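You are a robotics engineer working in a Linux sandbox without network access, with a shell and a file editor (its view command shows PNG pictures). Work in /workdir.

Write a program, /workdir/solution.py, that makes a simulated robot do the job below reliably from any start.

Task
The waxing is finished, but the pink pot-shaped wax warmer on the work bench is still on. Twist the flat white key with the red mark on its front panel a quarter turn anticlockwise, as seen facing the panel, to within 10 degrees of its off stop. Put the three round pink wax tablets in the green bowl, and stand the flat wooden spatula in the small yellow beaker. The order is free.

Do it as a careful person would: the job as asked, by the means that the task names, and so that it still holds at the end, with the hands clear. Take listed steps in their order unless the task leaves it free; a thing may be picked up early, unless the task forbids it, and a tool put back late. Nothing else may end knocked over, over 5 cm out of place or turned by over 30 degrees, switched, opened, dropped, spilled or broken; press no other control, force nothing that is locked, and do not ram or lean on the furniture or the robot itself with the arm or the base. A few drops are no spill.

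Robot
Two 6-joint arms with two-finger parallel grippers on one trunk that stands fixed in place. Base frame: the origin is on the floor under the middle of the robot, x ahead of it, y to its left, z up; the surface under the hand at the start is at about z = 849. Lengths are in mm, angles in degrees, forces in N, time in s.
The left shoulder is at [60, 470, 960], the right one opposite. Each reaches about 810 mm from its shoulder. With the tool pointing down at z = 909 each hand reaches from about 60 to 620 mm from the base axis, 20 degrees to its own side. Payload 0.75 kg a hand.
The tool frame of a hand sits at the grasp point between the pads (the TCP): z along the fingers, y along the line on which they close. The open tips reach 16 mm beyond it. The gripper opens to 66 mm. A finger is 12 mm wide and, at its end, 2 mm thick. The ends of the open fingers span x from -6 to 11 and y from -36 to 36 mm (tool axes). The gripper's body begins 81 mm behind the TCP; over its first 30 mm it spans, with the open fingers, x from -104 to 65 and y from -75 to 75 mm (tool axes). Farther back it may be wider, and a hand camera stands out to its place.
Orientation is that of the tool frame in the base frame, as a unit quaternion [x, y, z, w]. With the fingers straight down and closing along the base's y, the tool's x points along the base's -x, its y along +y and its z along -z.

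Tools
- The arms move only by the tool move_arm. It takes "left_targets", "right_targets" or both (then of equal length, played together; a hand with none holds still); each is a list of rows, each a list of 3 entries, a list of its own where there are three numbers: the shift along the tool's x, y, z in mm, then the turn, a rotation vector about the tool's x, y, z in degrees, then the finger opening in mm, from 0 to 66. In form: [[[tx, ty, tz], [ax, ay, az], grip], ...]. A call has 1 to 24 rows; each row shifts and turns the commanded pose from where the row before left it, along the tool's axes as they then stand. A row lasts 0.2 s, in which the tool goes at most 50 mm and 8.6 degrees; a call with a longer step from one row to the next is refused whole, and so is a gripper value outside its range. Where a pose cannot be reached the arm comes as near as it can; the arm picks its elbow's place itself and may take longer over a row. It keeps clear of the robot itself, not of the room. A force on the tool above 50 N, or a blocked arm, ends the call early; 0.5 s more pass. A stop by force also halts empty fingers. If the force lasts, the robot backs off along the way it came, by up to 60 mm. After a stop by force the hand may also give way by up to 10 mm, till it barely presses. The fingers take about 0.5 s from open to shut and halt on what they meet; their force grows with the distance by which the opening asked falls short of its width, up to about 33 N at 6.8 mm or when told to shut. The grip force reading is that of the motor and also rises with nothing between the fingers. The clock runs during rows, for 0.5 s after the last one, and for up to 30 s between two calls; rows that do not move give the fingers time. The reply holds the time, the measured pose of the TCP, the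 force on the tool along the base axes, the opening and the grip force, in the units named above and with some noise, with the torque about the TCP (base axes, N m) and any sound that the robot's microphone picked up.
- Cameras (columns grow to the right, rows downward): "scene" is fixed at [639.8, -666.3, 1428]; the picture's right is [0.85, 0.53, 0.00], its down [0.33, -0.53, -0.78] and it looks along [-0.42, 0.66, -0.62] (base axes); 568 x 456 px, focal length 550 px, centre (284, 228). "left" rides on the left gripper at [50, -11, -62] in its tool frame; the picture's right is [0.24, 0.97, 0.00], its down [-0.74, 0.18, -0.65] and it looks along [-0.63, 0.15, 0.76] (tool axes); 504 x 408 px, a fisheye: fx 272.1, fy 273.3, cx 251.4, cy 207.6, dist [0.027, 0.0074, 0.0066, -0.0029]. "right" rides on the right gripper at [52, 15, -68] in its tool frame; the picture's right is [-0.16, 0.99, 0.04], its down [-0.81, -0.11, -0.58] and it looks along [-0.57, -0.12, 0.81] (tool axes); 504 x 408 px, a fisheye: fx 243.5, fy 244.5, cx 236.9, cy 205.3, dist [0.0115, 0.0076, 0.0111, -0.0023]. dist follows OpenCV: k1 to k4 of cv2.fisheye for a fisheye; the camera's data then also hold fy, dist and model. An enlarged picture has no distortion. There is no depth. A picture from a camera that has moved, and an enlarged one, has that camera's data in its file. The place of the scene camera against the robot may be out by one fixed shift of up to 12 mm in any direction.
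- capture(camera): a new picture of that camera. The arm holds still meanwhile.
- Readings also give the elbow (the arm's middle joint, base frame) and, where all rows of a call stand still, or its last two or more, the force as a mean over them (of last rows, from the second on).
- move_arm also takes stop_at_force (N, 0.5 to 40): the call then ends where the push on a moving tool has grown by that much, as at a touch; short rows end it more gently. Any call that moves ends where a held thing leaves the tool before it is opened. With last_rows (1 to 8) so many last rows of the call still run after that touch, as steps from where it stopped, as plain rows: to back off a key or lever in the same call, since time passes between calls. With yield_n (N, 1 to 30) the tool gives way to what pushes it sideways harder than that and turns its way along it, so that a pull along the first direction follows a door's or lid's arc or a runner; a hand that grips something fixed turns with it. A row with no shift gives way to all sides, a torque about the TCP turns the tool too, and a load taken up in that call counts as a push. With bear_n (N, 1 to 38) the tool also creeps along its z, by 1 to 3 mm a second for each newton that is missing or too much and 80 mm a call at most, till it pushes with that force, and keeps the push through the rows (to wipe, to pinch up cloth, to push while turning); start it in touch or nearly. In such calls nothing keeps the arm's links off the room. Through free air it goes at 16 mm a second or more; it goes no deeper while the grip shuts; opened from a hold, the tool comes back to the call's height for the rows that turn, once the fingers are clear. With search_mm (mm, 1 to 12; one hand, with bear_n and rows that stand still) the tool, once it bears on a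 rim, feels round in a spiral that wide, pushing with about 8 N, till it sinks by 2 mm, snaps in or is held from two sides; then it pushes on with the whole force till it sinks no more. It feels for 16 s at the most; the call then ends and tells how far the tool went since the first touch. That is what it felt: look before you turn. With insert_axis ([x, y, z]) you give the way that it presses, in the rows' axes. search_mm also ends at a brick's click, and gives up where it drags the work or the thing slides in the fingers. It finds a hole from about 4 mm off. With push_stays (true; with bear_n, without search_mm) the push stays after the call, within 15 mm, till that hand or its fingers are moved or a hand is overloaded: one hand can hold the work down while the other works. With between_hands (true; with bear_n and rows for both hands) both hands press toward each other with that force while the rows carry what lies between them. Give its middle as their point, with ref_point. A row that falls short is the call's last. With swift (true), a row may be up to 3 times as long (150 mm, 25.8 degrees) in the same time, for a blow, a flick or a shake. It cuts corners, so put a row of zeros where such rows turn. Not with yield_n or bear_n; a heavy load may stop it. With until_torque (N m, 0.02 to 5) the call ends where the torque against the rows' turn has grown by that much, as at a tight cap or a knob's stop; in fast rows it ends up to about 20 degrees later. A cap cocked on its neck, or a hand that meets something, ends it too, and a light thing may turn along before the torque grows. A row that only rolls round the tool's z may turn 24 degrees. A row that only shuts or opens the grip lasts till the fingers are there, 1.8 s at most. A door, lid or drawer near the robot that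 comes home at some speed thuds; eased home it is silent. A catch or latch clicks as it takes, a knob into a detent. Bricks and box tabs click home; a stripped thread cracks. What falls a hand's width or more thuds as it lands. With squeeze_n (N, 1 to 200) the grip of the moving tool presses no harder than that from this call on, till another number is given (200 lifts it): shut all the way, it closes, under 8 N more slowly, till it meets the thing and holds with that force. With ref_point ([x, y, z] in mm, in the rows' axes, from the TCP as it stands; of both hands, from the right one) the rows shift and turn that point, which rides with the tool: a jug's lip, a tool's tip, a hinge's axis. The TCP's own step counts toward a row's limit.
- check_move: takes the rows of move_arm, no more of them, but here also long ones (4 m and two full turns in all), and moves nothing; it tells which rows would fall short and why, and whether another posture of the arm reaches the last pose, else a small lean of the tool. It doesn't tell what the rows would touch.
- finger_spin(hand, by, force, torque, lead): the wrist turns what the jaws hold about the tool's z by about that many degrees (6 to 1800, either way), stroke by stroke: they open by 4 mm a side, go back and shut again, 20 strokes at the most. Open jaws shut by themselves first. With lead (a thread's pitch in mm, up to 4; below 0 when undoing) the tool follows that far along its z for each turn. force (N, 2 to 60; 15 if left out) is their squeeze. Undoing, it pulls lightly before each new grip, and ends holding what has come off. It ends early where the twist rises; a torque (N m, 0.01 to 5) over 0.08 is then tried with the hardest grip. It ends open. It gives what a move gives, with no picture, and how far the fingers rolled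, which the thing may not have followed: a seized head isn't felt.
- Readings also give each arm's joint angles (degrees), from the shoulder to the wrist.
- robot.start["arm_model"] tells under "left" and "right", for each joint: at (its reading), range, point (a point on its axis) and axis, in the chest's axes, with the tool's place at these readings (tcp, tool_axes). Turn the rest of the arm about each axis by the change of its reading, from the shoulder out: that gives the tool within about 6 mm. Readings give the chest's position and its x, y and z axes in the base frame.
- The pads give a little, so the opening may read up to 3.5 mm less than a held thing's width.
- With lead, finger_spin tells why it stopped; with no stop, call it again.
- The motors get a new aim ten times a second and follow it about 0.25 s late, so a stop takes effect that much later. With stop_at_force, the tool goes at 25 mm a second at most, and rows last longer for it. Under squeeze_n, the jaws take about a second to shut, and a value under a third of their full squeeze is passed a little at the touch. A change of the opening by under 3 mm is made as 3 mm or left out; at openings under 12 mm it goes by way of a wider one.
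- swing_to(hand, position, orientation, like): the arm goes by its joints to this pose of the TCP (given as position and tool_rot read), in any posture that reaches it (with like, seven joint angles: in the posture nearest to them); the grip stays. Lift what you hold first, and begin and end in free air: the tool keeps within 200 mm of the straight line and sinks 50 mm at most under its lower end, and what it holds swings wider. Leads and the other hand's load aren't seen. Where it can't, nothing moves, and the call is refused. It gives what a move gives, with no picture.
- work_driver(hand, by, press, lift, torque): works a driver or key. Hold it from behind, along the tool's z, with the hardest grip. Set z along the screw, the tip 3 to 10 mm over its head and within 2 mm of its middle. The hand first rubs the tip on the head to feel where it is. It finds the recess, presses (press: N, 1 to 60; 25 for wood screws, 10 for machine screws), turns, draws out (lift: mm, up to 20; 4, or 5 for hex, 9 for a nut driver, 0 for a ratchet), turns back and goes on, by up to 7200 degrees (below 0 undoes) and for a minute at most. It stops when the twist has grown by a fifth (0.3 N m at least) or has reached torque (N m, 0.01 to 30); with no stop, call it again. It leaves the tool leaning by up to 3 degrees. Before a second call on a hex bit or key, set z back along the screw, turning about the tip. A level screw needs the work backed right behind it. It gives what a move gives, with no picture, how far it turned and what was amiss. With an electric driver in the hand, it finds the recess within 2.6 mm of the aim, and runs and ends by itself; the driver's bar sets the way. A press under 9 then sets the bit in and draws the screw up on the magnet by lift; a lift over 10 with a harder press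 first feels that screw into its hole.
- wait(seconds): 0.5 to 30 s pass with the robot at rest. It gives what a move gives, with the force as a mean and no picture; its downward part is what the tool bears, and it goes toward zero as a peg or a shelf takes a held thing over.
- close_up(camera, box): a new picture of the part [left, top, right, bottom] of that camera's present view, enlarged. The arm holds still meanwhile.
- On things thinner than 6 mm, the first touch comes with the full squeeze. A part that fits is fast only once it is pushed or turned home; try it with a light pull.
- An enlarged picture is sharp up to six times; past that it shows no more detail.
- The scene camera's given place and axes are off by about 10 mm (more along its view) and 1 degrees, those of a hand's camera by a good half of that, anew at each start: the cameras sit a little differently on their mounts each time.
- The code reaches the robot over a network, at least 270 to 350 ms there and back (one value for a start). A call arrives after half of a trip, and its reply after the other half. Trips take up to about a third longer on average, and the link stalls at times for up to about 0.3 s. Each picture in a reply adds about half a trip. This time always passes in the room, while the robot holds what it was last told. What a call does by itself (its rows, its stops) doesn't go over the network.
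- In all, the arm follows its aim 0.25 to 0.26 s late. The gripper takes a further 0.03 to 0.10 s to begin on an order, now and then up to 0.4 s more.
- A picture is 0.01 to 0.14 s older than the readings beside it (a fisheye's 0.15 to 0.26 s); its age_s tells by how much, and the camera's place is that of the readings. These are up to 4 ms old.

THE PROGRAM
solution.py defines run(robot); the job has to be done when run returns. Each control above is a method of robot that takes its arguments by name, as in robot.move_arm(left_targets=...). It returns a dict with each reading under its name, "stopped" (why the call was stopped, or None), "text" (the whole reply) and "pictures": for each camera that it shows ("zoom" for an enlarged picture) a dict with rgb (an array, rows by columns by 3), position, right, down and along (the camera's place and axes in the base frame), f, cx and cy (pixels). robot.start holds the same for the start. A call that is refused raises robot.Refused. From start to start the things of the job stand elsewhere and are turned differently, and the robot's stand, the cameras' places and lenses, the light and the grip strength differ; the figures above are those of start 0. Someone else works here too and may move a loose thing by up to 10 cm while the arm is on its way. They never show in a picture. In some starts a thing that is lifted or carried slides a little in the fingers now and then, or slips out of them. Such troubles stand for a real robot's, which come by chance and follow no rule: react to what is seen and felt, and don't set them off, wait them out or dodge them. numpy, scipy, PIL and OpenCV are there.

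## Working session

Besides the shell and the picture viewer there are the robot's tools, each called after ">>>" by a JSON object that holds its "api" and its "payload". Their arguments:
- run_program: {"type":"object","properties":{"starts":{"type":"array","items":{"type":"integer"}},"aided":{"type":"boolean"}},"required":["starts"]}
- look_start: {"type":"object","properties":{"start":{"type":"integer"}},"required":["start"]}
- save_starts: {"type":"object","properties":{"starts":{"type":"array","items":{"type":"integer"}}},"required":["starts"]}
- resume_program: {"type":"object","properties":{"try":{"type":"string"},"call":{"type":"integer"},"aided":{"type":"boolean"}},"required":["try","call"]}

Start 0 reads:
time_s: 0.0
left_position: [276.6, 87.5, 1089.8]
left_tool_rot: [0.001, 1.0, 0.005, -0.004]
left_force: [-0.6, 1.2, -0.7]
left_ft_torque: [-0.02, -0.02, -0.03]
left_width: 66.0
left_gripper_force: 0.1
left_joint angles: [60.5, 17.9, 0.0, 60.2, 0.1, 102.7, 60.3]
left_elbow: [133.0, 341.0, 1227.1]
right_position: [310.4, -171.0, 1125.3]
right_tool_rot: [-0.001, 1.0, -0.005, -0.003]
right_force: [-0.4, 0.2, -0.9]
right_ft_torque: [0.0, 0.03, 0.02]
right_width: 66.0
right_gripper_force: 0.1
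right_joint angles: [50.1, 8.3, 0.0, 66.9, -0.1, 105.5, 49.9]
right_elbow: [126.1, -392.0, 1247.8]
chest position: [-0.0, 0.0, 960.2]
chest axes: [[1.0, 0.0001, 0.0], [-0.0001, 1.0, 0.0], [0.0, 0.0, 1.0]]
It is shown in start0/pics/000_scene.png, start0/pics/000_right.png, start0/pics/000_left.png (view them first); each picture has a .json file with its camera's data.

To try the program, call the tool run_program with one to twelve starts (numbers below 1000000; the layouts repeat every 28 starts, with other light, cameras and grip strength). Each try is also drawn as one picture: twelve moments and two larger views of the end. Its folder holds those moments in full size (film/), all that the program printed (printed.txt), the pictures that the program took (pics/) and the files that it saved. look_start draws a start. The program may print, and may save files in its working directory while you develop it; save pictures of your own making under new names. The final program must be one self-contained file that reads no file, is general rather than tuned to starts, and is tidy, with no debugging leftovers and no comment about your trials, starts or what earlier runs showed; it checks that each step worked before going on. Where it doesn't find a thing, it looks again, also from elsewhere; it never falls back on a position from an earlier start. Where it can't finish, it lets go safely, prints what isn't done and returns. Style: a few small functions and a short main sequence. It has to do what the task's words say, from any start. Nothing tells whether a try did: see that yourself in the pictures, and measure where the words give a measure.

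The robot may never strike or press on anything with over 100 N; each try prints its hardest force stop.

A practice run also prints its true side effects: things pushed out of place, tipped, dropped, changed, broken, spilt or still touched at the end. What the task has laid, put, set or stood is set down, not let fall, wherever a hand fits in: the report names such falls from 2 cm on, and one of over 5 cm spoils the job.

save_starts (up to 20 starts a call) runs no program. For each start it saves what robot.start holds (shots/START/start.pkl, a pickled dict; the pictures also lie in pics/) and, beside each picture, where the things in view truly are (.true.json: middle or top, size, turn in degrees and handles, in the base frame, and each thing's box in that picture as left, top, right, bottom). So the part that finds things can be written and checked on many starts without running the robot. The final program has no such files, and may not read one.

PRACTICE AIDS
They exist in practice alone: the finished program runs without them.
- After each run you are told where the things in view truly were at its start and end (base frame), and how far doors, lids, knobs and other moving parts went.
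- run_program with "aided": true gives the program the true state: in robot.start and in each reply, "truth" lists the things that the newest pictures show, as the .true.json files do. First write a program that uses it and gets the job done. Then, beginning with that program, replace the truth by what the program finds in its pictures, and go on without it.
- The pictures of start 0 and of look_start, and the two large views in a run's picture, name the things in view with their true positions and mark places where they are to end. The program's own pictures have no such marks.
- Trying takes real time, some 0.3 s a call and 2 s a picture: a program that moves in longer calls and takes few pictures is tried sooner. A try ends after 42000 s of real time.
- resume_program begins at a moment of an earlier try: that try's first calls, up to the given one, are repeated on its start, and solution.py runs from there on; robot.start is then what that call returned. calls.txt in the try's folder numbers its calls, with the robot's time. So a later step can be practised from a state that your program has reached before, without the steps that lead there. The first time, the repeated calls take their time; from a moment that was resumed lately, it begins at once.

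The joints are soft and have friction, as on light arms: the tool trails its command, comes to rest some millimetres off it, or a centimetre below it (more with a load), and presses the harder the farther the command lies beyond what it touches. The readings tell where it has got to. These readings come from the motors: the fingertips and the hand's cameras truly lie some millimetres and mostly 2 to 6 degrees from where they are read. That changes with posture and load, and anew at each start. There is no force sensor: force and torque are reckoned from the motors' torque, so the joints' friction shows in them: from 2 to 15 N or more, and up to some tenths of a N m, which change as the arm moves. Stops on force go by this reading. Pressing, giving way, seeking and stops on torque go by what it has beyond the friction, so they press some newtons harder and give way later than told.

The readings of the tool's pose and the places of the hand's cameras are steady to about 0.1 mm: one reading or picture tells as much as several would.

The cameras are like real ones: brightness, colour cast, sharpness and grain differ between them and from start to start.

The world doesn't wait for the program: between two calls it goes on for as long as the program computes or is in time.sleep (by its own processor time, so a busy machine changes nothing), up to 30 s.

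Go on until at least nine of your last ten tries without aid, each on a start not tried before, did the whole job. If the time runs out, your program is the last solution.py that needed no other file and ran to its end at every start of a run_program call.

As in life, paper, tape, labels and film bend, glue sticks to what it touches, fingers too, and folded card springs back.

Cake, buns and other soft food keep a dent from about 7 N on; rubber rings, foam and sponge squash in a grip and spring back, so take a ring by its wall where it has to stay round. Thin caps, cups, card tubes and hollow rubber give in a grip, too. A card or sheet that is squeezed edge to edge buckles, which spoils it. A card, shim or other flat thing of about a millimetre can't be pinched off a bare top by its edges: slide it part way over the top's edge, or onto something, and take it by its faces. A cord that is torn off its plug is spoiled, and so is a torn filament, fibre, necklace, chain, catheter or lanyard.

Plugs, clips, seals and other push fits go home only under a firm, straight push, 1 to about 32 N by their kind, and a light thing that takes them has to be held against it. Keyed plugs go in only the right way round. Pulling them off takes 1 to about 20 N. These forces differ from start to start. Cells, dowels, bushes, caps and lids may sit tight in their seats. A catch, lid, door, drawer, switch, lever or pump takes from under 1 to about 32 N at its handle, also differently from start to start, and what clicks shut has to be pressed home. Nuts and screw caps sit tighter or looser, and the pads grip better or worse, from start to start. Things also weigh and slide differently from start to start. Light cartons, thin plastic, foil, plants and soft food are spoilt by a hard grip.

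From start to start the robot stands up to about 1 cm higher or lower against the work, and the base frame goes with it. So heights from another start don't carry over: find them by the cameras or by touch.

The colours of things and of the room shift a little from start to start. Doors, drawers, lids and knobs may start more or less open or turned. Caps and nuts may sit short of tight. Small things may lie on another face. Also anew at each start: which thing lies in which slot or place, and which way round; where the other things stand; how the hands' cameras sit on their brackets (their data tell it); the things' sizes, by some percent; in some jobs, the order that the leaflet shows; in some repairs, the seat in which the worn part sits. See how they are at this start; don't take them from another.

```bash
cd /workdir; ls -laR . | head -50; cat start0/pics/*.json; nproc; free -g; python3 -c "import cv2, numpy, scipy; print(cv2.__version__, numpy.__version__, scipy.__version__)"; python3 --version
```

```text
.:
total 16
drwxr-xr-x  4 agent agent 4096 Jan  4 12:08 .
drwxr-xr-x 22 root  root  4096 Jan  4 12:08 ..
drwxr-xr-x  2 agent agent 4096 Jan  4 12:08 pics
drwxr-xr-x  3 agent agent 4096 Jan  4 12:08 start0

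./pics:
total 8
drwxr-xr-x 2 agent agent 4096 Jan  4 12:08 .
drwxr-xr-x 4 agent agent 4096 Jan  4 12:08 ..

./start0:
total 12
drwxr-xr-x 3 agent agent 4096 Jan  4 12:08 .
drwxr-xr-x 4 agent agent 4096 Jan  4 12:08 ..
drwxr-xr-x 2 agent agent 4096 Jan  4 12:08 pics

./start0/pics:
total 972
drwxr-xr-x 2 agent agent   4096 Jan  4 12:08 .
drwxr-xr-x 3 agent agent   4096 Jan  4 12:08 ..
-rw-r--r-- 1 agent agent    268 Jan  1  1970 000_left.json
-rw-r--r-- 1 agent agent 301299 Jan  1  1970 000_left.png
-rw-r--r-- 1 agent agent    274 Jan  1  1970 000_right.json
-rw-r--r-- 1 agent agent 272833 Jan  1  1970 000_right.png
-rw-r--r-- 1 agent agent    195 Jan  1  1970 000_scene.json
-rw-r--r-- 1 agent agent 397022 Jan  1  1970 000_scene.png
{"position": [226.1, 75.4, 1150.2], "right": [-0.232, 0.9727, 0.007], "down": [0.7418, 0.1723, 0.6481], "along": [0.6292, 0.1556, -0.7615], "f": 272.1, "cx": 251.4, "cy": 207.6, "fy": 273.3, "dist": [0.027, 0.0074, 0.0066, -0.0029], "model": "fisheye", "age_s": 0.194}{"position": [257.7, -156.7, 1193.4], "right": [0.1605, 0.9859, -0.0484], "down": [0.808, -0.1031, 0.5801], "along": [0.5669, -0.1322, -0.8131], "f": 243.5, "cx": 236.9, "cy": 205.3, "fy": 244.5, "dist": [0.0115, 0.0076, 0.0111, -0.0023], "model": "fisheye", "age_s": 0.203}{"position": [639.8, -666.3, 1428.0], "right": [0.846, 0.5332, 0.0], "down": [0.3329, -0.5282, -0.7811], "along": [-0.4165, 0.6609, -0.6244], "f": 550.4, "cx": 284.0, "cy": 228.0, "age_s": 0.022}2
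               total        used        free      shared  buff/cache   available
Mem:               3           0           3           0           0           3
Swap:              0           0           0
4.12.0 2.3.5 1.16.1
Python 3.13.15
```

View /workdir/start0/pics/000_scene.png

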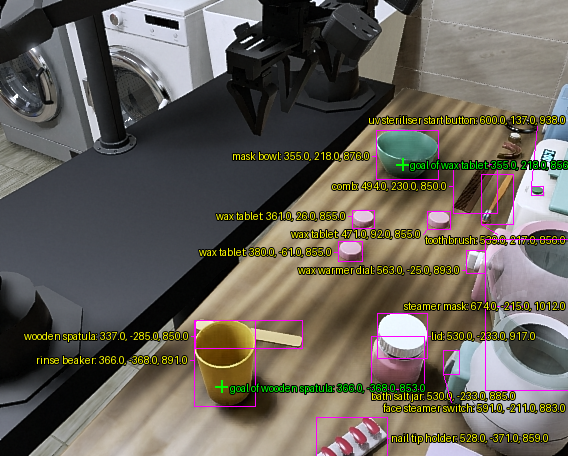

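View /workdir/start0/pics/000_right.png

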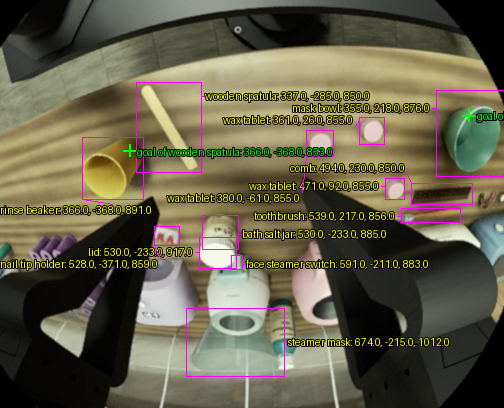

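View /workdir/start0/pics/000_left.png

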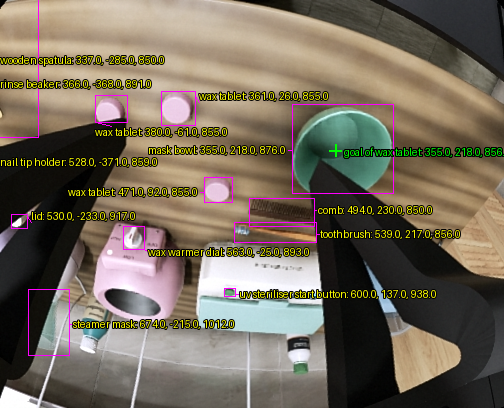

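>>> {"api": "save_starts", "payload": {"starts": [0,1,2,3,4,5,6,7,8,9,10,11,12,13,14,15,16,17,18,19]}}

```text
shots/0: start.pkl, pics/000_scene.true.json, pics/000_right.true.json, pics/000_left.true.json
shots/1: start.pkl, pics/000_scene.true.json, pics/000_right.true.json, pics/000_left.true.json
shots/2: start.pkl, pics/000_scene.true.json, pics/000_right.true.json, pics/000_left.true.json
shots/3: start.pkl, pics/000_scene.true.json, pics/000_right.true.json, pics/000_left.true.json
shots/4: start.pkl, 
shots/5: start.pkl, pics/000_scene.true.json, pics/000_right.true.json, pics/000_left.true.json
shots/6: start.pkl, pics/000_scene.true.json, pics/000_right.true.json, pics/000_left.true.json
shots/7: start.pkl, pics/000_scene.true.json, pics/000_right.true.json, pics/000_left.true.json
shots/8: start.pkl, pics/000_scene.true.json, pics/000_right.true.json, pics/000_left.true.json
shots/9: start.pkl, pics/000_scene.true.json, pics/000_right.true.json, pics/000_left.true.json
shots/10: start.pkl, pics/000_scene.true.json, pics/000_right.true.json, pics/000_left.true.json
shots/11: start.pkl, pics/000_scene.true.json, pics/000_right.true.json, pics/000_left.true.json
shots/12: start.pkl, pics/000_scene.true.json, pics/000_right.true.json, pics/000_left.true.json
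shots/13: start.pkl, 
shots/14: start.pkl, pics/000_scene.true.json, pics/000_right.true.json, pics/000_left.true.json
shots/15: start.pkl, pics/000_scene.true.json, pics/000_right.true.json, pics/000_left.true.json
shots/16: start.pkl, pics/000_scene.true.json, pics/000_right.true.json, pics/000_left.true.json
shots/17: start.pkl, 
shots/18: start.pkl, pics/000_scene.true.json, pics/000_right.true.json, pics/000_left.true.json
shots/19: start.pkl, pics/000_scene.true.json, pics/000_right.true.json, pics/000_left.true.json
```

```bash
cd /workdir; ls -R shots/0 shots/4; cat shots/0/pics/000_left.true.json; echo; cat shots/0/pics/000_scene.true.json; python3 -c "
import pickle
d=pickle.load(open('shots/0/start.pkl','rb'))
for k,v in d.items():
    if k=='pictures':
        for c,p in v.items():
            print(c,{a:(b if a!='rgb' else (b.shape,b.dtype)) for a,b in p.items()})
    else: print(k,repr(v))
"
```

```text
shots/0:
pics
start.pkl

shots/0/pics:
000_left.json
000_left.png
000_left.true.json
000_right.json
000_right.png
000_right.true.json
000_scene.json
000_scene.png
000_scene.true.json

shots/4:
pics
start.pkl

shots/4/pics:
000_left.json
000_left.png
000_right.json
000_right.png
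000_scene.json
000_scene.png
{"time_s": 0.0, "things": [{"name": "wax warmer dial", "centre": [563.0, -25.0, 893.0], "handles": [[557.0, -25.0, 893.0]], "moves": "turns", "axis": [1.0, 0.04, 0.0], "pivot": [572.0, -24.0, 893.0], "now": 90.0, "shut_open": [0.0, 180.0], "box": [123, 226, 144, 249]}, {"name": "wax tablet", "centre": [471.0, 92.0, 855.0], "size": [39.0, 39.0, 13.0], "yaw": -49.0, "tilt": 0, "foot_top_z": [849.0, 862.0], "box": [204, 177, 232, 202]}, {"name": "mask bowl", "centre": [355.0, 218.0, 876.0], "size": [116.0, 113.0, 56.0], "yaw": -62.0, "tilt": 0, "foot_top_z": [849.0, 904.0], "box": [292, 104, 393, 193]}, {"name": "wax tablet", "centre": [361.0, 26.0, 855.0], "size": [39.0, 39.0, 13.0], "yaw": 124.0, "tilt": 0, "foot_top_z": [849.0, 862.0], "box": [161, 91, 195, 125]}, {"name": "wax tablet", "centre": [380.0, -61.0, 855.0], "size": [39.0, 39.0, 13.0], "yaw": -135.0, "tilt": 0, "foot_top_z": [849.0, 862.0], "box": [95, 95, 127, 122]}, {"name": "wooden spatula", "centre": [337.0, -285.0, 850.0], "size": [150.0, 18.0, 3.0], "yaw": -160.0, "tilt": 0, "foot_top_z": [849.0, 852.0], "box": [-69, -13, 38, 137]}, {"name": "rinse beaker", "top": [366.0, -368.0, 853.0], "size": [37.0, 37.0], "yaw": 180.0}, {"name": "lid", "centre": [530.0, -233.0, 917.0], "size": [57.0, 57.0, 16.0], "yaw": -125.0, "tilt": 0, "foot_top_z": [909.0, 925.0], "box": [11, 214, 27, 228]}, {"name": "rinse beaker", "centre": [366.0, -368.0, 891.0], "size": [70.0, 68.0, 85.0], "yaw": 180.0, "tilt": 0, "foot_top_z": [849.0, 934.0], "box": [-68, 63, -30, 128]}, {"name": "bath salt jar", "centre": [530.0, -233.0, 885.0], "size": [62.0, 62.0, 73.0], "yaw": -125.0, "tilt": 0, "foot_top_z": [849.0, 922.0]}, {"name": "comb", "centre": [494.0, 230.0, 850.0], "size": [170.0, 32.0, 4.0], "yaw":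 -90.0, "tilt": 0, "foot_top_z": [849.0, 852.0], "box": [249, 198, 314, 226]}, {"name": "uv steriliser start button", "centre": [600.0, 137.0, 938.0], "handles": [[600.0, 137.0, 940.0]], "moves": "slides", "axis": [0.0, 0.0, -1.0], "now": -0.0, "shut_open": [0.0, 2.0], "box": [224, 288, 235, 296]}, {"name": "face steamer switch", "centre": [591.0, -211.0, 883.0], "handles": [[588.0, -211.0, 884.0]], "moves": "turns", "axis": [0.04, -1.0, 0.0], "pivot": [594.0, -210.0, 883.0], "now": -12.0, "shut_open": [-12.0, 12.0]}, {"name": "toothbrush", "centre": [539.0, 217.0, 856.0], "size": [174.0, 13.0, 15.0], "yaw": -90.0, "tilt": 0, "foot_top_z": [849.0, 864.0], "box": [234, 222, 316, 242]}, {"name": "steamer mask", "centre": [674.0, -215.0, 1012.0], "size": [156.0, 148.0, 86.0], "yaw": -87.0, "tilt": 0, "foot_top_z": [969.0, 1055.0], "box": [28, 289, 69, 355]}, {"name": "nail tip holder", "centre": [528.0, -371.0, 859.0], "size": [107.0, 30.0, 21.0], "yaw": -112.0, "tilt": 0, "foot_top_z": [849.0, 870.0], "box": [-44, 155, -37, 160]}]}
{"time_s": 0.0, "things": [{"name": "wax warmer dial", "centre": [563.0, -25.0, 893.0], "handles": [[557.0, -25.0, 893.0]], "moves": "turns", "axis": [1.0, 0.04, 0.0], "pivot": [572.0, -24.0, 893.0], "now": 90.0, "shut_open": [0.0, 180.0], "box": [466, 250, 485, 273]}, {"name": "wax tablet", "centre": [471.0, 92.0, 855.0], "size": [39.0, 39.0, 13.0], "yaw": -49.0, "tilt": 0, "foot_top_z": [849.0, 862.0], "box": [427, 211, 450, 229]}, {"name": "mask bowl", "centre": [355.0, 218.0, 876.0], "size": [116.0, 113.0, 56.0], "yaw": -62.0, "tilt": 0, "foot_top_z": [849.0, 904.0], "box": [376, 130, 438, 179]}, {"name": "wax tablet", "centre": [361.0, 26.0, 855.0], "size": [39.0, 39.0, 13.0], "yaw": 124.0, "tilt": 0, "foot_top_z": [849.0, 862.0], "box": [352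, 210, 374, 228]}, {"name": "wax tablet", "centre": [380.0, -61.0, 855.0], "size": [39.0, 39.0, 13.0], "yaw": -135.0, "tilt": 0, "foot_top_z": [849.0, 862.0], "box": [338, 241, 362, 261]}, {"name": "wooden spatula", "centre": [337.0, -285.0, 850.0], "size": [150.0, 18.0, 3.0], "yaw": -160.0, "tilt": 0, "foot_top_z": [849.0, 852.0], "box": [195, 320, 302, 348]}, {"name": "rinse beaker", "top": [366.0, -368.0, 853.0], "size": [37.0, 37.0], "yaw": 180.0}, {"name": "lid", "centre": [530.0, -233.0, 917.0], "size": [57.0, 57.0, 16.0], "yaw": -125.0, "tilt": 0, "foot_top_z": [909.0, 925.0], "box": [377, 313, 427, 358]}, {"name": "rinse beaker", "centre": [366.0, -368.0, 891.0], "size": [70.0, 68.0, 85.0], "yaw": 180.0, "tilt": 0, "foot_top_z": [849.0, 934.0], "box": [194, 320, 255, 406]}, {"name": "bath salt jar", "centre": [530.0, -233.0, 885.0], "size": [62.0, 62.0, 73.0], "yaw": -125.0, "tilt": 0, "foot_top_z": [849.0, 922.0], "box": [371, 336, 424, 389]}, {"name": "comb", "centre": [494.0, 230.0, 850.0], "size": [170.0, 32.0, 4.0], "yaw": -90.0, "tilt": 0, "foot_top_z": [849.0, 852.0], "box": [453, 164, 497, 213]}, {"name": "uv steriliser start button", "centre": [600.0, 137.0, 938.0], "handles": [[600.0, 137.0, 940.0]], "moves": "slides", "axis": [0.0, 0.0, -1.0], "now": -0.0, "shut_open": [0.0, 2.0], "box": [531, 186, 543, 195]}, {"name": "face steamer switch", "centre": [591.0, -211.0, 883.0], "handles": [[588.0, -211.0, 884.0]], "moves": "turns", "axis": [0.04, -1.0, 0.0], "pivot": [594.0, -210.0, 883.0], "now": -12.0, "shut_open": [-12.0, 12.0], "box": [443, 350, 459, 374]}, {"name": "toothbrush", "centre": [539.0, 217.0, 856.0], "size": [174.0, 13.0, 15.0], "yaw": -90.0, "tilt": 0, "foot_top_z": [849.0, 864.0], "box": [481, 174, 513, 224]}, {"name": "steamer mask", "centre":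 [674.0, -215.0, 1012.0], "size": [156.0, 148.0, 86.0], "yaw": -87.0, "tilt": 0, "foot_top_z": [969.0, 1055.0], "box": [485, 239, 568, 390]}, {"name": "nail tip holder", "centre": [528.0, -371.0, 859.0], "size": [107.0, 30.0, 21.0], "yaw": -112.0, "tilt": 0, "foot_top_z": [849.0, 870.0], "box": [316, 417, 387, 456]}]}stopped None
text 'time_s: 0.0\nleft_position: [276.6, 87.5, 1089.8]\nleft_tool_rot: [0.001, 1.0, 0.005, -0.004]\nleft_force: [-0.6, 1.2, -0.7]\nleft_ft_torque: [-0.02, -0.02, -0.03]\nleft_width: 66.0\nleft_gripper_force: 0.1\nleft_joint angles: [60.5, 17.9, 0.0, 60.2, 0.1, 102.7, 60.3]\nleft_elbow: [133.0, 341.0, 1227.1]\nright_position: [310.4, -171.0, 1125.3]\nright_tool_rot: [-0.001, 1.0, -0.005, -0.003]\nright_force: [-0.4, 0.2, -0.9]\nright_ft_torque: [0.0, 0.03, 0.02]\nright_width: 66.0\nright_gripper_force: 0.1\nright_joint angles: [50.1, 8.3, 0.0, 66.9, -0.1, 105.5, 49.9]\nright_elbow: [126.1, -392.0, 1247.8]\nchest position: [-0.0, 0.0, 960.2]\nchest axes: [[1.0, 0.0001, 0.0], [-0.0001, 1.0, 0.0], [0.0, 0.0, 1.0]]'
time_s 0.0
left_position [276.6, 87.5, 1089.8]
left_tool_rot [0.001, 1.0, 0.005, -0.004]
left_force [-0.6, 1.2, -0.7]
left_ft_torque [-0.02, -0.02, -0.03]
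left_width 66.0
left_gripper_force 0.1
left_joint angles [60.5, 17.9, 0.0, 60.2, 0.1, 102.7, 60.3]
left_elbow [133.0, 341.0, 1227.1]
right_position [310.4, -171.0, 1125.3]
right_tool_rot [-0.001, 1.0, -0.005, -0.003]
right_force [-0.4, 0.2, -0.9]
right_ft_torque [0.0, 0.03, 0.02]
right_width 66.0
right_gripper_force 0.1
right_joint angles [50.1, 8.3, 0.0, 66.9, -0.1, 105.5, 49.9]
right_elbow [126.1, -392.0, 1247.8]
chest position [-0.0, 0.0, 960.2]
chest axes [[1.0, 0.0001, 0.0], [-0.0001, 1.0, 0.0], [0.0, 0.0, 1.0]]
scene {'position': array([ 639.8, -666.3, 1428. ]), 'right': array([0.846 , 0.5332, 0.    ]), 'down': array([ 0.3329, -0.5282, -0.7811]), 'along': array([-0.4165,  0.6609, -0.6244]), 'f': 550.4, 'cx': 284.0, 'cy': 228.0, 'age_s': 0.022, 'rgb': ((456, 568, 3), dtype('uint8'))}
right {'position': array([ 257.7, -156.7, 1193.4]), 'right': array([ 0.1605,  0.9859, -0.0484]), 'down': array([ 0.808 , -0.1031,  0.5801]), 'along': array([ 0.5669, -0.1322, -0.8131]), 'f': 243.5, 'cx': 236.9, 'cy': 205.3, 'fy': 244.5, 'dist': array([ 0.0115,  0.0076,  0.0111, -0.0023]), 'model': 'fisheye', 'age_s': 0.203, 'rgb': ((408, 504, 3), dtype('uint8'))}
left {'position': array([ 226.1,   75.4, 1150.2]), 'right': array([-0.232 ,  0.9727,  0.007 ]), 'down': array([0.7418, 0.1723, 0.6481]), 'along': array([ 0.6292,  0.1556, -0.7615]), 'f': 272.1, 'cx': 251.4, 'cy': 207.6, 'fy': 273.3, 'dist': array([ 0.027 ,  0.0074,  0.0066, -0.0029]), 'model': 'fisheye', 'age_s': 0.194, 'rgb': ((408, 504, 3), dtype('uint8'))}
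arm_model {'left': {'at': [60.47, 17.86, 0.0, 60.17, 0.05, 102.72, 60.34], 'range': [[-175.0, 175.0], [-104.0, 70.0], [0.0, 0.0], [2.0, 178.0], [-175.0, 175.0], [-105.0, 126.0], [-175.0, 175.0]], 'point': [[60.0, 470.0, -48.1], [60.0, 470.0, 0.0], [60.0, 470.0, 0.0], [133.3, 340.6, 267.3], [229.7, 170.4, 308.7], [278.0, 85.3, 329.5], [277.2, 86.4, 224.7]], 'axis': [[0.0, 0.0, -1.0], [0.8701, 0.4929, 0.0], [0.0, 0.0, 0.0], [0.8701, 0.4929, 0.0], [-0.4822, 0.8512, -0.2073], [0.8702, 0.4927, -0.0009], [0.0073, -0.0111, 0.9999]], 'slides': [False, False, False, False, False, False, False], 'tcp': [276.6, 87.5, 129.7], 'tool_axes': [[-1.0, 0.0016, 0.0065], [0.0016, 0.9999, 0.011], [-0.0065, 0.0111, -0.9999]]}, 'right': {'at': [50.08, 8.32, 0.0, 66.85, -0.07, 105.52, 49.94], 'range': [[-175.0, 175.0], [-104.0, 70.0], [0.0, 0.0], [2.0, 178.0], [-175.0, 175.0], [-105.0, 126.0], [-175.0, 175.0]], 'point': [[60.0, -470.0, -48.0], [60.0, -470.0, 0.0], [60.0, -470.0, 0.0], [125.7, -391.5, 288.2], [249.8, -243.2, 339.4], [311.8, -169.1, 365.0], [311.1, -170.2, 260.3]], 'axis': [[0.0, 0.0, 1.0], [-0.7669, 0.6418, 0.0], [0.0, 0.0, 0.0], [-0.7669, 0.6418, 0.0], [0.6204, 0.7414, 0.2559], [-0.7667, 0.642, -0.0012], [-0.0068, -0.01, -0.9999]], 'slides': [False, False, False, False, False, False, False], 'tcp': [310.5, -171.1, 165.3], 'tool_axes': [[-1.0, -0.0012, 0.006], [-0.0013, 1.0, -0.0099], [-0.006, -0.0099, -0.9999]]}}
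```

>>> {"api": "save_starts", "payload": {"starts": [20,21,22,23,24,25,26,27,28,29,30,31,32,33,34,35,36,37,38,39]}}

```text
shots/20: start.pkl, pics/000_scene.true.json, pics/000_right.true.json, pics/000_left.true.json
shots/21: start.pkl, pics/000_scene.true.json, pics/000_right.true.json, pics/000_left.true.json
shots/22: start.pkl, pics/000_scene.true.json, pics/000_right.true.json, pics/000_left.true.json
shots/23: start.pkl, 
shots/24: start.pkl, 
shots/25: start.pkl, pics/000_scene.true.json, pics/000_right.true.json, pics/000_left.true.json
shots/26: start.pkl, pics/000_scene.true.json, pics/000_right.true.json, pics/000_left.true.json
shots/27: start.pkl, pics/000_scene.true.json, pics/000_right.true.json, pics/000_left.true.json
shots/28: start.pkl, pics/000_scene.true.json, pics/000_right.true.json, pics/000_left.true.json
shots/29: start.pkl, pics/000_scene.true.json, pics/000_right.true.json, pics/000_left.true.json
shots/30: start.pkl, pics/000_scene.true.json, pics/000_right.true.json, pics/000_left.true.json
shots/31: start.pkl, pics/000_scene.true.json, pics/000_right.true.json, pics/000_left.true.json
shots/32: start.pkl, 
shots/33: start.pkl, pics/000_scene.true.json, pics/000_right.true.json, pics/000_left.true.json
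shots/34: start.pkl, pics/000_scene.true.json, pics/000_right.true.json, pics/000_left.true.json
shots/35: start.pkl, pics/000_scene.true.json, pics/000_right.true.json, pics/000_left.true.json
shots/36: start.pkl, pics/000_scene.true.json, pics/000_right.true.json, pics/000_left.true.json
shots/37: start.pkl, pics/000_scene.true.json, pics/000_right.true.json, pics/000_left.true.json
shots/38: start.pkl, pics/000_scene.true.json, pics/000_right.true.json, pics/000_left.true.json
shots/39: start.pkl, pics/000_scene.true.json, pics/000_right.true.json, pics/000_left.true.json
```

```bash
cd /workdir; mkdir -p dev view; cat > dev/mont.py <<'E'
import sys, cv2, numpy as np
def mont(files, out, cols=3, scale=1.0, labels=None):
    ims=[]
    for i,f in enumerate(files):
        im=cv2.imread(f) if isinstance(f,str) else f
        im=cv2.resize(im,None,fx=scale,fy=scale,interpolation=cv2.INTER_CUBIC if scale>1 else cv2.INTER_AREA)
        lab=labels[i] if labels else (f[-32:] if isinstance(f,str) else str(i))
        cv2.putText(im,lab,(4,14),0,0.45,(0,0,0),3);cv2.putText(im,lab,(4,14),0,0.45,(0,255,255),1)
        ims.append(im)
    h=max(i.shape[0] for i in ims);w=max(i.shape[1] for i in ims)
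    rows=(len(ims)+cols-1)//cols
    M=np.zeros((rows*h,cols*w,3),np.uint8)
    for k,im in enumerate(ims):
        M[k//cols*h:k//cols*h+im.shape[0],k%cols*w:k%cols*w+im.shape[1]]=im
    cv2.imwrite(out,M)
if __name__=='__main__':
    mont(sys.argv[4:],sys.argv[1],int(sys.argv[2]),float(sys.argv[3]))
E
python3 dev/mont.py view/a.png 3 1 $(for s in 0 1 2 3; do echo shots/$s/pics/000_{scene,right,left}.png; done)
python3 - <<'E'
import json,glob,pickle
for s in range(40):
    try: t=json.load(open(f'shots/{s}/pics/000_scene.true.json'))['things']
    except Exception as e: print(s,'none'); continue
    d=pickle.load(open(f'shots/{s}/start.pkl','rb'))
    print(s, d['left_position'],d['right_position'], d['scene']['position'])
    for x in t:
        n=x['name']
        if n=='wax warmer dial': print('   dial',x['centre'],x['pivot'],x['axis'],x['now'])
    print('   ',' | '.join(f"{x['name'].split()[-1]} {x['centre']} {x['size'] if 'tablet' not in x['name'] else x['size'][0]} {x['yaw'] if 'spat' in x['name'] else ''}" .replace('.0','') for x in sorted(t,key=lambda x:x['name']) if x['name'] in('wax tablet','mask bowl','wooden spatula','rinse beaker') and 'centre' in x))
E
```

```text
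Traceback (most recent call last):
  File "<stdin>", line 6, in <module>
KeyError: 'scene'
```

View /workdir/view/a.png

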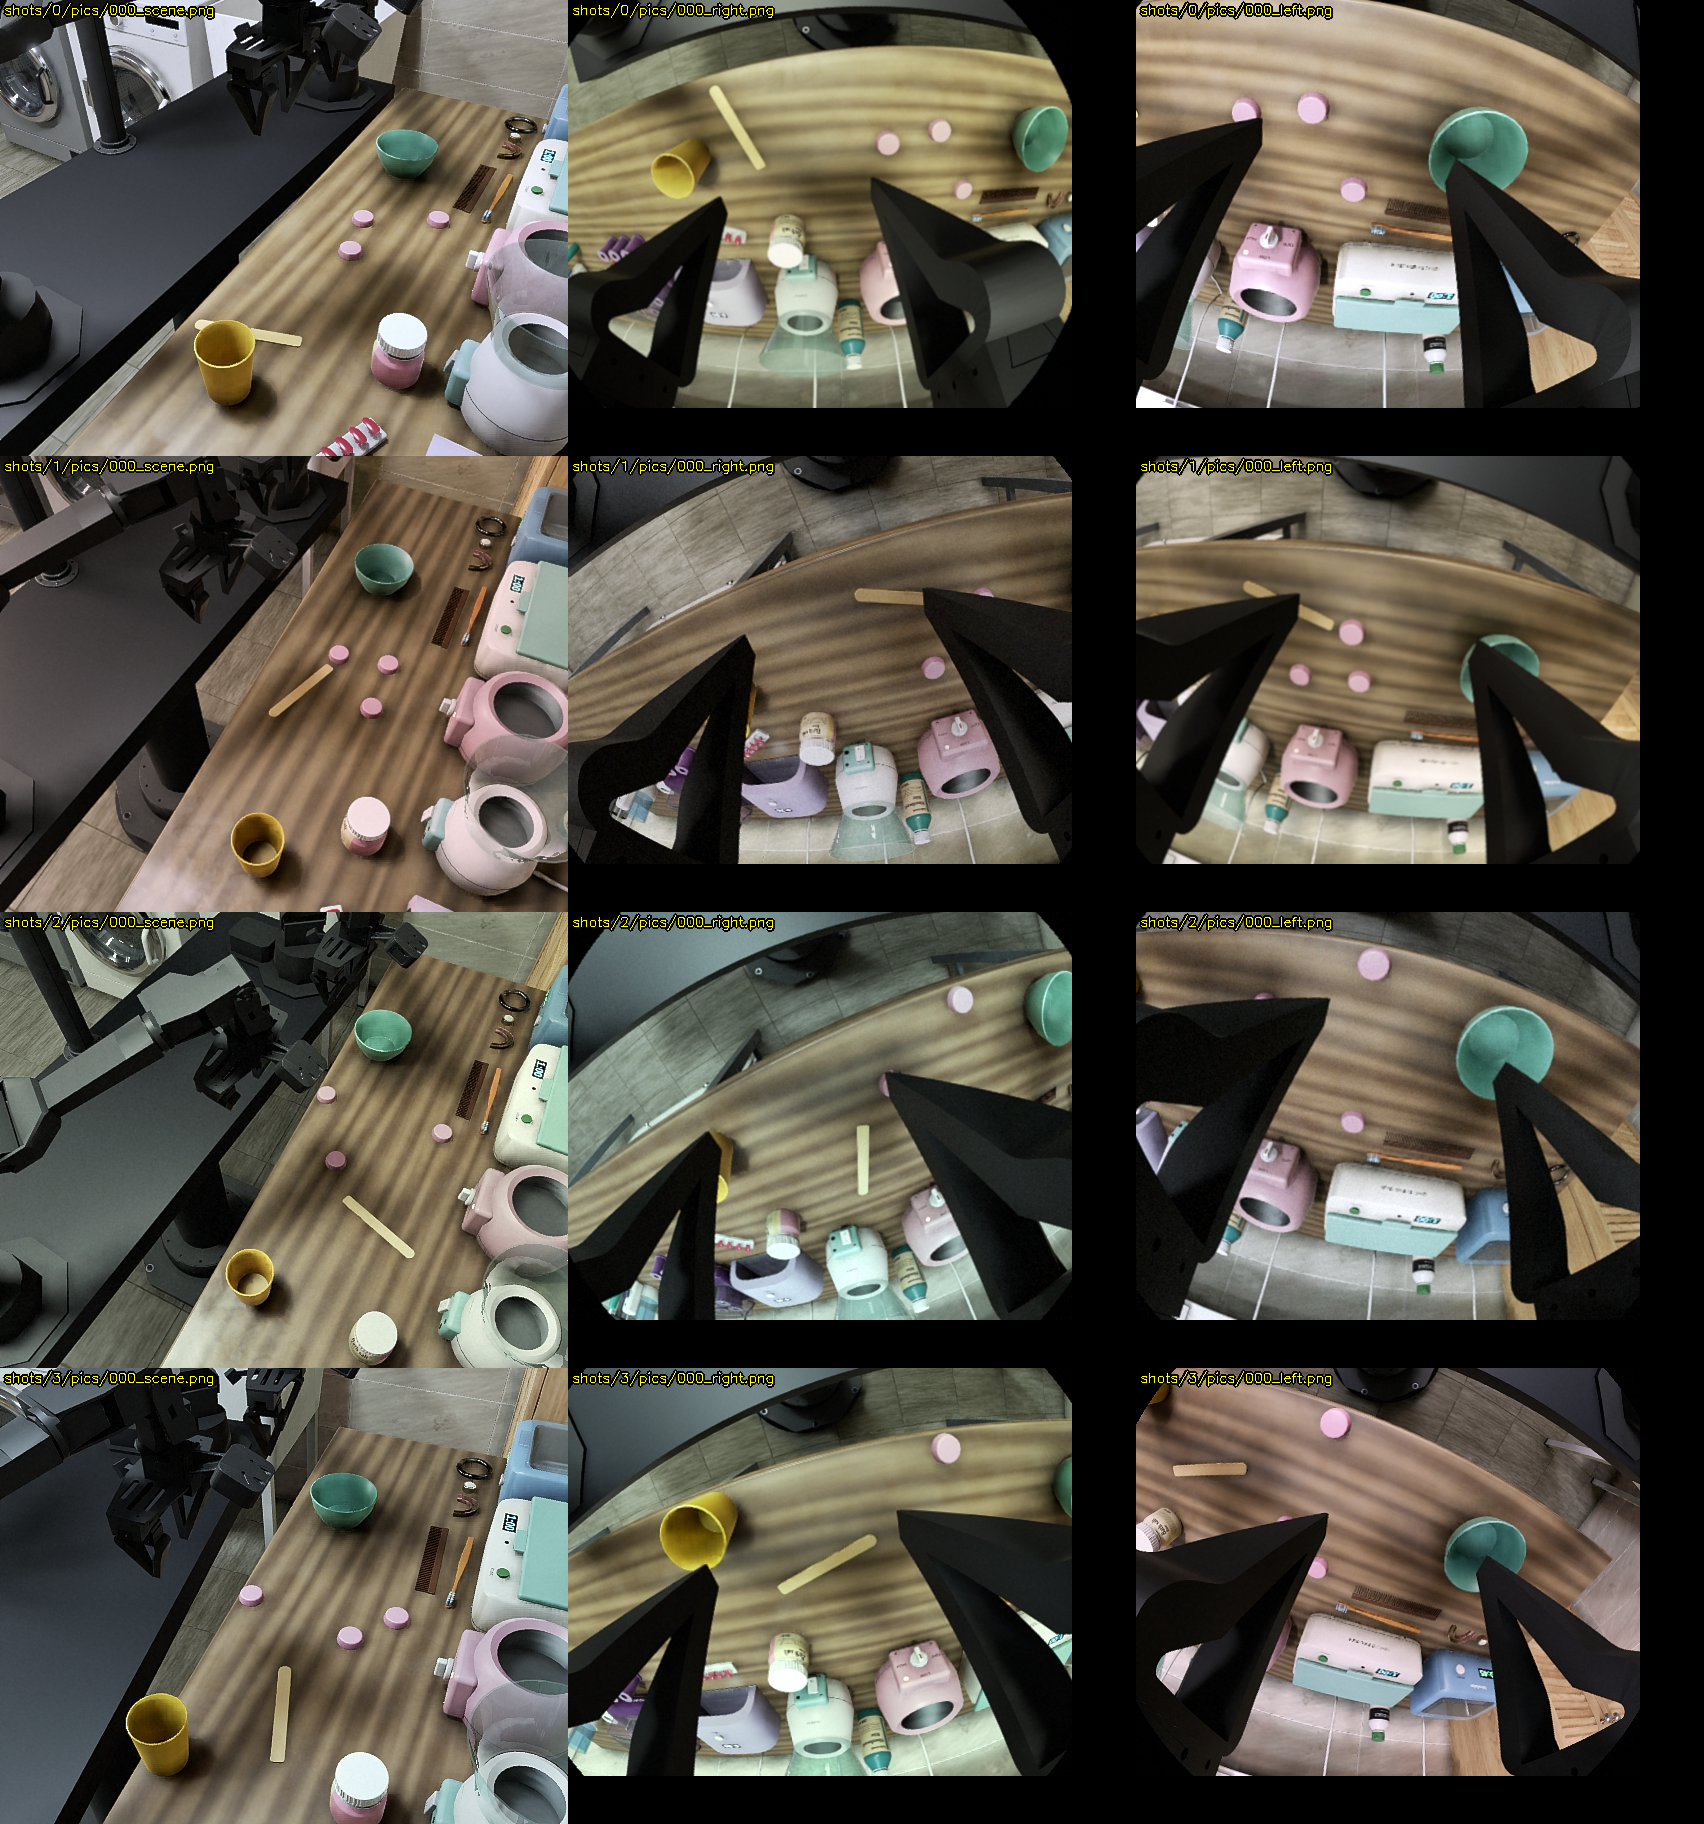

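```bash
cd /workdir; python3 - <<'E'
import json,glob,pickle
import numpy as np
for s in range(40):
    d=pickle.load(open(f'shots/{s}/start.pkl','rb'))
    try:
        t={}
        for c in('scene','left','right'):
            for x in json.load(open(f'shots/{s}/pics/000_{c}.true.json'))['things']:
                if 'centre' in x: t[(x['name'],tuple(x['centre']))]=x
        t=list(t.values())
    except Exception as e: print(s,'none'); continue
    o=f"{s} sh {d['arm_model']['left']['point'][1]} ch {d['chest position']}"
    for x in t:
        n=x['name']
        if n=='wax warmer dial': o+=f" dial {x['centre']} {x['axis'][1]} {x['now']}"
    print(o.replace('.0,',',').replace('.0]',']'))
    print('   ','|'.join(f"{x['name'].split()[-1][:3]} {x['centre']} {x['size'] if 'tablet' not in x['name'] else x['size'][::2]} {x['yaw'] if 'spat' in x['name'] else ''}" .replace('.0','').replace(', ',',') for x in sorted(t,key=lambda x:x['name']) if x['name'] in('wax tablet','mask bowl','wooden spatula','rinse beaker') and 'centre' in x))
E
```

```text
0 sh [60, 470, 0] ch [-0, 0, 960.2] dial [563, -25, 893] 0.04 90.0
    bow [355,218,876] [116,113,56] |bea [366,-368,891] [70,68,85] |tab [471,92,855] [39,13] |tab [361,26,855] [39,13] |tab [380,-61,855] [39,13] |spa [337,-285,850] [150,18,3] -160
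1 sh [60, 470, 0] ch [0.2, 0.1, 959.9] dial [620, 58, 891] 0.1 90.0
    bow [393,306,875] [116,113,56] |bea [476,-294,889] [70,68,85] |tab [494,118,853] [39,13] |tab [407,93,853] [39,13] |tab [507,18,853] [39,13] |spa [385,-9,848] [150,18,3] -105
2 sh [60, 470, 0] ch [-0.2, 0.1, 960] dial [623, 61, 899] 0.1 90.0
    bow [341,317,882] [116,113,56] |bea [395,-246,897] [70,68,85] |tab [537,183,861] [39,13] |tab [308,149,861] [39,13] |tab [395,27,861] [39,13] |spa [517,-47,856] [150,18,3] -14
3 sh [60, 470, 0] ch [-0, 0.1, 960] dial [593, -30, 894] -0.1 90.0
    bow [393,304,877] [116,113,56] |bea [276,-223,892] [70,68,85] |tab [520,80,856] [39,13] |tab [297,69,856] [39,13] |tab [460,23,856] [39,13] |spa [396,-122,851] [150,18,3] 101
4 none
5 sh [60, 470, 0] ch [0, -0.1, 960.1] dial [614, -70, 897] 0.09 90.0
    bow [403,191,881] [116,113,56] |bea [419,-328,895] [70,68,85] |tab [445,77,859] [39,13] |tab [377,-21,859] [39,13] |tab [531,-45,859] [39,13] |spa [489,-213,854] [150,18,3] 32
6 sh [60, 470, 0] ch [-0.1, 0, 960] dial [534, 37, 902] 0.02 90.0
    bow [277,322,886] [116,113,56] |bea [414,-241,901] [70,68,85] |tab [238,164,865] [39,13] |tab [370,20,865] [39,13] |tab [459,91,865] [39,13] |spa [313,-106,860] [150,18,3] 40
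7 sh [60, 470, 0] ch [-0.1, -0.1, 959.9] dial [576, -20, 887] -0.07 90.0
    bow [317,214,870] [116,113,56] |bea [445,-136,885] [70,68,85] |tab [330,104,849] [39,13] |tab [299,-10,849] [39,13] |tab [412,-19,849] [39,13] |spa [335,-281,844] [150,18,3] 39
8 sh [60, 470, 0] ch [0.1, 0.1, 960.1] dial [579, -6, 890] -0.06 90.0
    bow [352,360,874] [116,113,56] |bea [370,-372,888] [70,68,85] |tab [497,218,852] [39,13] |tab [304,49,852] [39,13] |tab [465,-3,852] [39,13] |spa [310,-222,847] [150,18,3] -85
9 sh [60, 470, 0] ch [-0.1, 0.1, 959.9] dial [545, 42, 895] 0.04 90.0
    bow [313,318,879] [116,113,56] |tab [456,69,857] [39,13] |tab [232,181,857] [39,13] |tab [386,175,857] [39,13] |spa [436,-60,852] [150,18,3] 22
10 sh [60, 470, 0] ch [0.1, -0, 960.1] dial [658, 98, 894] -0.12 90.0
    bow [404,316,878] [116,113,56] |bea [447,-108,892] [70,68,85] |tab [485,184,856] [39,13] |tab [404,178,856] [39,13] |tab [497,61,856] [39,13] |spa [374,7,851] [150,18,3] -164
11 sh [60, 470, 0] ch [-0, -0.1, 960] dial [584, -15, 892] 0.08 90.0
    bow [422,174,875] [116,113,56] |bea [435,-131,890] [70,68,85] |tab [498,12,854] [39,13] |tab [323,-22,854] [39,13] |tab [412,56,854] [39,13] |spa [332,-191,849] [150,18,3] 107
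12 sh [60, 470, 0] ch [0.1, -0, 960.2] dial [604, -6, 895] 0.11 90.0
    bow [349,268,879] [116,113,56] |bea [534,-167,894] [70,68,85] |tab [497,71,858] [39,13] |tab [322,106,858] [39,13] |tab [306,-111,858] [39,13] |spa [443,-288,853] [150,18,3] 33
13 none
14 sh [60, 470, 0] ch [0.1, -0.1, 959.9] dial [561, 51, 902] 0.04 90.0
    bow [419,343,885] [116,113,56] |bea [367,-217,900] [70,68,85] |tab [316,96,864] [39,13] |tab [248,171,864] [39,13] |tab [436,89,864] [39,13] |spa [316,-77,859] [150,18,3] 27
15 sh [60, 470, 0] ch [0, -0, 960] dial [529, -31, 898] 0.02 90.0
    bow [251,241,882] [116,113,56] |bea [317,-388,897] [70,68,85] |tab [329,91,860] [39,13] |tab [411,-15,860] [39,13] |tab [277,-47,860] [39,13] |spa [259,-181,855] [150,18,3] -113
16 sh [60, 470, 0] ch [0, 0, 960.1] dial [603, 12, 896] 0.11 90.0
    bow [425,236,880] [116,113,56] |bea [358,-316,895] [70,68,85] |tab [372,115,859] [39,13] |tab [327,42,859] [39,13] |tab [461,82,859] [39,13] |spa [413,-176,854] [150,18,3] -121
17 none
18 sh [60, 470, 0] ch [0, 0.1, 959.9] dial [587, -44, 885] -0.11 90.0
    bow [429,293,868] [116,113,56] |bea [354,-369,883] [70,68,85] |tab [330,165,847] [39,13] |tab [424,156,847] [39,13] |tab [450,24,847] [39,13] |spa [330,-33,842] [150,18,3] 152
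19 sh [60, 470, 0] ch [0.1, -0.1, 960] dial [564, -22, 902] -0.01 90.0
    bow [290,238,886] [116,113,56] |bea [368,-323,901] [70,68,85] |tab [434,196,864] [39,13] |tab [259,95,864] [39,13] |tab [395,-65,864] [39,13] |spa [269,-192,859] [150,18,3] 105
20 sh [60, 470, 0] ch [-0.1, -0, 959.8] dial [598, 9, 886] -0.06 90.0
    bow [405,261,870] [116,113,56] |bea [450,-271,884] [70,68,85] |tab [482,138,848] [39,13] |tab [360,141,848] [39,13] |tab [366,17,848] [39,13] |spa [371,-87,843] [150,18,3] -35
21 sh [60, 470, 0] ch [0, -0, 959.9] dial [609, 44, 895] 0.09 90.0
    bow [429,274,879] [116,113,56] |bea [413,-313,894] [70,68,85] |tab [531,74,857] [39,13] |tab [325,119,857] [39,13] |tab [299,52,857] [39,13] |spa [311,-74,852] [150,18,3] -71
22 sh [60, 470, 0] ch [-0, 0, 959.8] dial [558, 3, 888] -0.02 90.0
    bow [300,335,872] [116,113,56] |bea [303,-248,887] [70,68,85] |tab [461,37,851] [39,13] |tab [290,36,851] [39,13] |tab [380,-120,851] [39,13] |spa [282,-67,846] [150,18,3] -50
23 none
24 none
25 sh [60, 470, 0] ch [-0.1, 0, 959.9] dial [570, -63, 903] -0.05 90.0
    bow [340,194,886] [116,113,56] |bea [286,-296,901] [70,68,85] |tab [486,124,865] [39,13] |tab [336,-106,865] [39,13] |tab [448,-10,865] [39,13] |spa [450,-179,860] [150,18,3] 176
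26 sh [60, 470, 0] ch [0.1, -0, 959.9] dial [621, -67, 889] -0.11 90.0
    bow [506,215,873] [116,113,56] |bea [469,-267,888] [70,68,85] |tab [464,47,852] [39,13] |tab [463,-76,852] [39,13] |tab [529,-101,852] [39,13] |spa [348,-158,847] [150,18,3] 37
27 sh [60, 470, 0] ch [0.1, 0.2, 960.2] dial [612, 50, 897] -0.07 90.0
    bow [477,246,881] [116,113,56] |bea [462,-273,896] [70,68,85] |tab [522,100,860] [39,13] |tab [328,124,860] [39,13] |tab [418,-11,860] [39,13] |spa [355,-121,855] [150,18,3] 76
28 sh [60, 470, 0] ch [-0.1, 0, 960] dial [563, -25, 893] 0.04 90.0
    bow [355,218,876] [116,113,56] |bea [366,-368,891] [70,68,85] |tab [471,92,855] [39,13] |tab [361,26,855] [39,13] |tab [380,-61,855] [39,13] |spa [337,-285,850] [150,18,3] -160
29 sh [60, 470, 0] ch [0.1, -0.1, 960] dial [620, 58, 891] 0.1 90.0
    bow [393,306,875] [116,113,56] |bea [476,-294,889] [70,68,85] |tab [494,118,853] [39,13] |tab [407,93,853] [39,13] |tab [507,18,853] [39,13] |spa [385,-8,848] [150,18,3] -105
30 sh [60, 470, 0] ch [-0.2, 0, 959.9] dial [623, 61, 899] 0.1 90.0
    bow [341,317,882] [116,113,56] |bea [395,-246,897] [70,68,85] |tab [537,183,861] [39,13] |tab [308,149,861] [39,13] |tab [395,27,861] [39,13] |spa [517,-47,856] [150,18,3] -14
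31 sh [60, 470, 0] ch [-0, 0, 960] dial [593, -30, 894] -0.1 90.0
    bow [393,304,877] [116,113,56] |tab [520,80,856] [39,13] |tab [297,69,856] [39,13] |tab [460,23,856] [39,13] |spa [396,-122,851] [150,18,3] 101
32 none
33 sh [60, 470, 0] ch [0.2, 0, 959.9] dial [614, -70, 897] 0.09 90.0
    bow [403,191,881] [116,113,56] |bea [419,-328,895] [70,68,85] |tab [445,77,859] [39,13] |tab [377,-21,859] [39,13] |tab [531,-45,859] [39,13] |spa [489,-213,854] [150,18,3] 32
34 sh [60, 470, 0] ch [0.1, 0.2, 960] dial [534, 37, 902] 0.02 90.0
    bow [277,322,886] [116,113,56] |bea [414,-241,901] [70,68,85] |tab [238,164,865] [39,13] |tab [370,20,865] [39,13] |tab [459,91,865] [39,13] |spa [313,-106,860] [150,18,3] 40
35 sh [60, 470, 0] ch [0, -0.2, 960.1] dial [576, -21, 887] -0.07 90.0
    bow [317,214,870] [116,113,56] |bea [445,-136,885] [70,68,85] |tab [330,104,849] [39,13] |tab [299,-10,849] [39,13] |tab [412,-19,849] [39,13] |spa [335,-281,844] [150,18,3] 39
36 sh [60, 470, 0] ch [0, -0, 960] dial [579, -6, 890] -0.06 90.0
    bow [352,360,874] [116,113,56] |bea [370,-372,888] [70,68,85] |tab [497,218,852] [39,13] |tab [304,49,852] [39,13] |tab [465,-3,852] [39,13] |spa [310,-222,847] [150,18,3] -85
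37 sh [60, 470, 0] ch [-0, 0, 959.9] dial [545, 42, 895] 0.04 90.0
    bow [313,318,879] [116,113,56] |tab [456,69,857] [39,13] |tab [232,181,857] [39,13] |tab [386,175,857] [39,13] |spa [436,-60,852] [150,18,3] 22
38 sh [60, 470, 0] ch [-0.1, 0.1, 960] dial [658, 98, 894] -0.12 90.0
    bow [404,316,878] [116,113,56] |bea [447,-108,892] [70,68,85] |tab [485,184,856] [39,13] |tab [404,178,856] [39,13] |tab [497,61,856] [39,13] |spa [374,7,851] [150,18,3] -164
39 sh [60, 470, 0] ch [0.1, -0.1, 960.1] dial [584, -15, 892] 0.08 90.0
    bow [422,174,875] [116,113,56] |bea [435,-131,890] [70,68,85] |tab [498,12,854] [39,13] |tab [323,-22,854] [39,13] |tab [412,56,854] [39,13] |spa [332,-191,849] [150,18,3] 107
```

```bash
cd /workdir; python3 dev/mont.py view/a.png 4 0.85 $(for s in 4 5 6 7 8 9 10 11 12 13 14 15 17 23 24 31; do echo shots/$s/pics/000_scene.png; done)
python3 - <<'E'
import json,cv2,sys,numpy as np
sys.path.insert(0,'dev')
from mont import mont
ims=[];labs=[]
for s in [0,1,2,3,5,6,7,8]:
  for c in ('scene','left','right'):
    t=json.load(open(f'shots/{s}/pics/000_{c}.true.json'))['things']
    for x in t:
        if x['name']=='wax warmer dial' and 'box' in x:
            b=x['box'];cx=(b[0]+b[2])//2;cy=(b[1]+b[3])//2
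            im=cv2.imread(f'shots/{s}/pics/000_{c}.png')
            im=cv2.copyMakeBorder(im,50,50,50,50,0)
            ims.append(im[cy+10:cy+90,cx+10:cx+90]);labs.append(f'{s}{c}')
mont(ims[:15],'view/b.png',5,4,labs)
E
```

```text
(no output)
```

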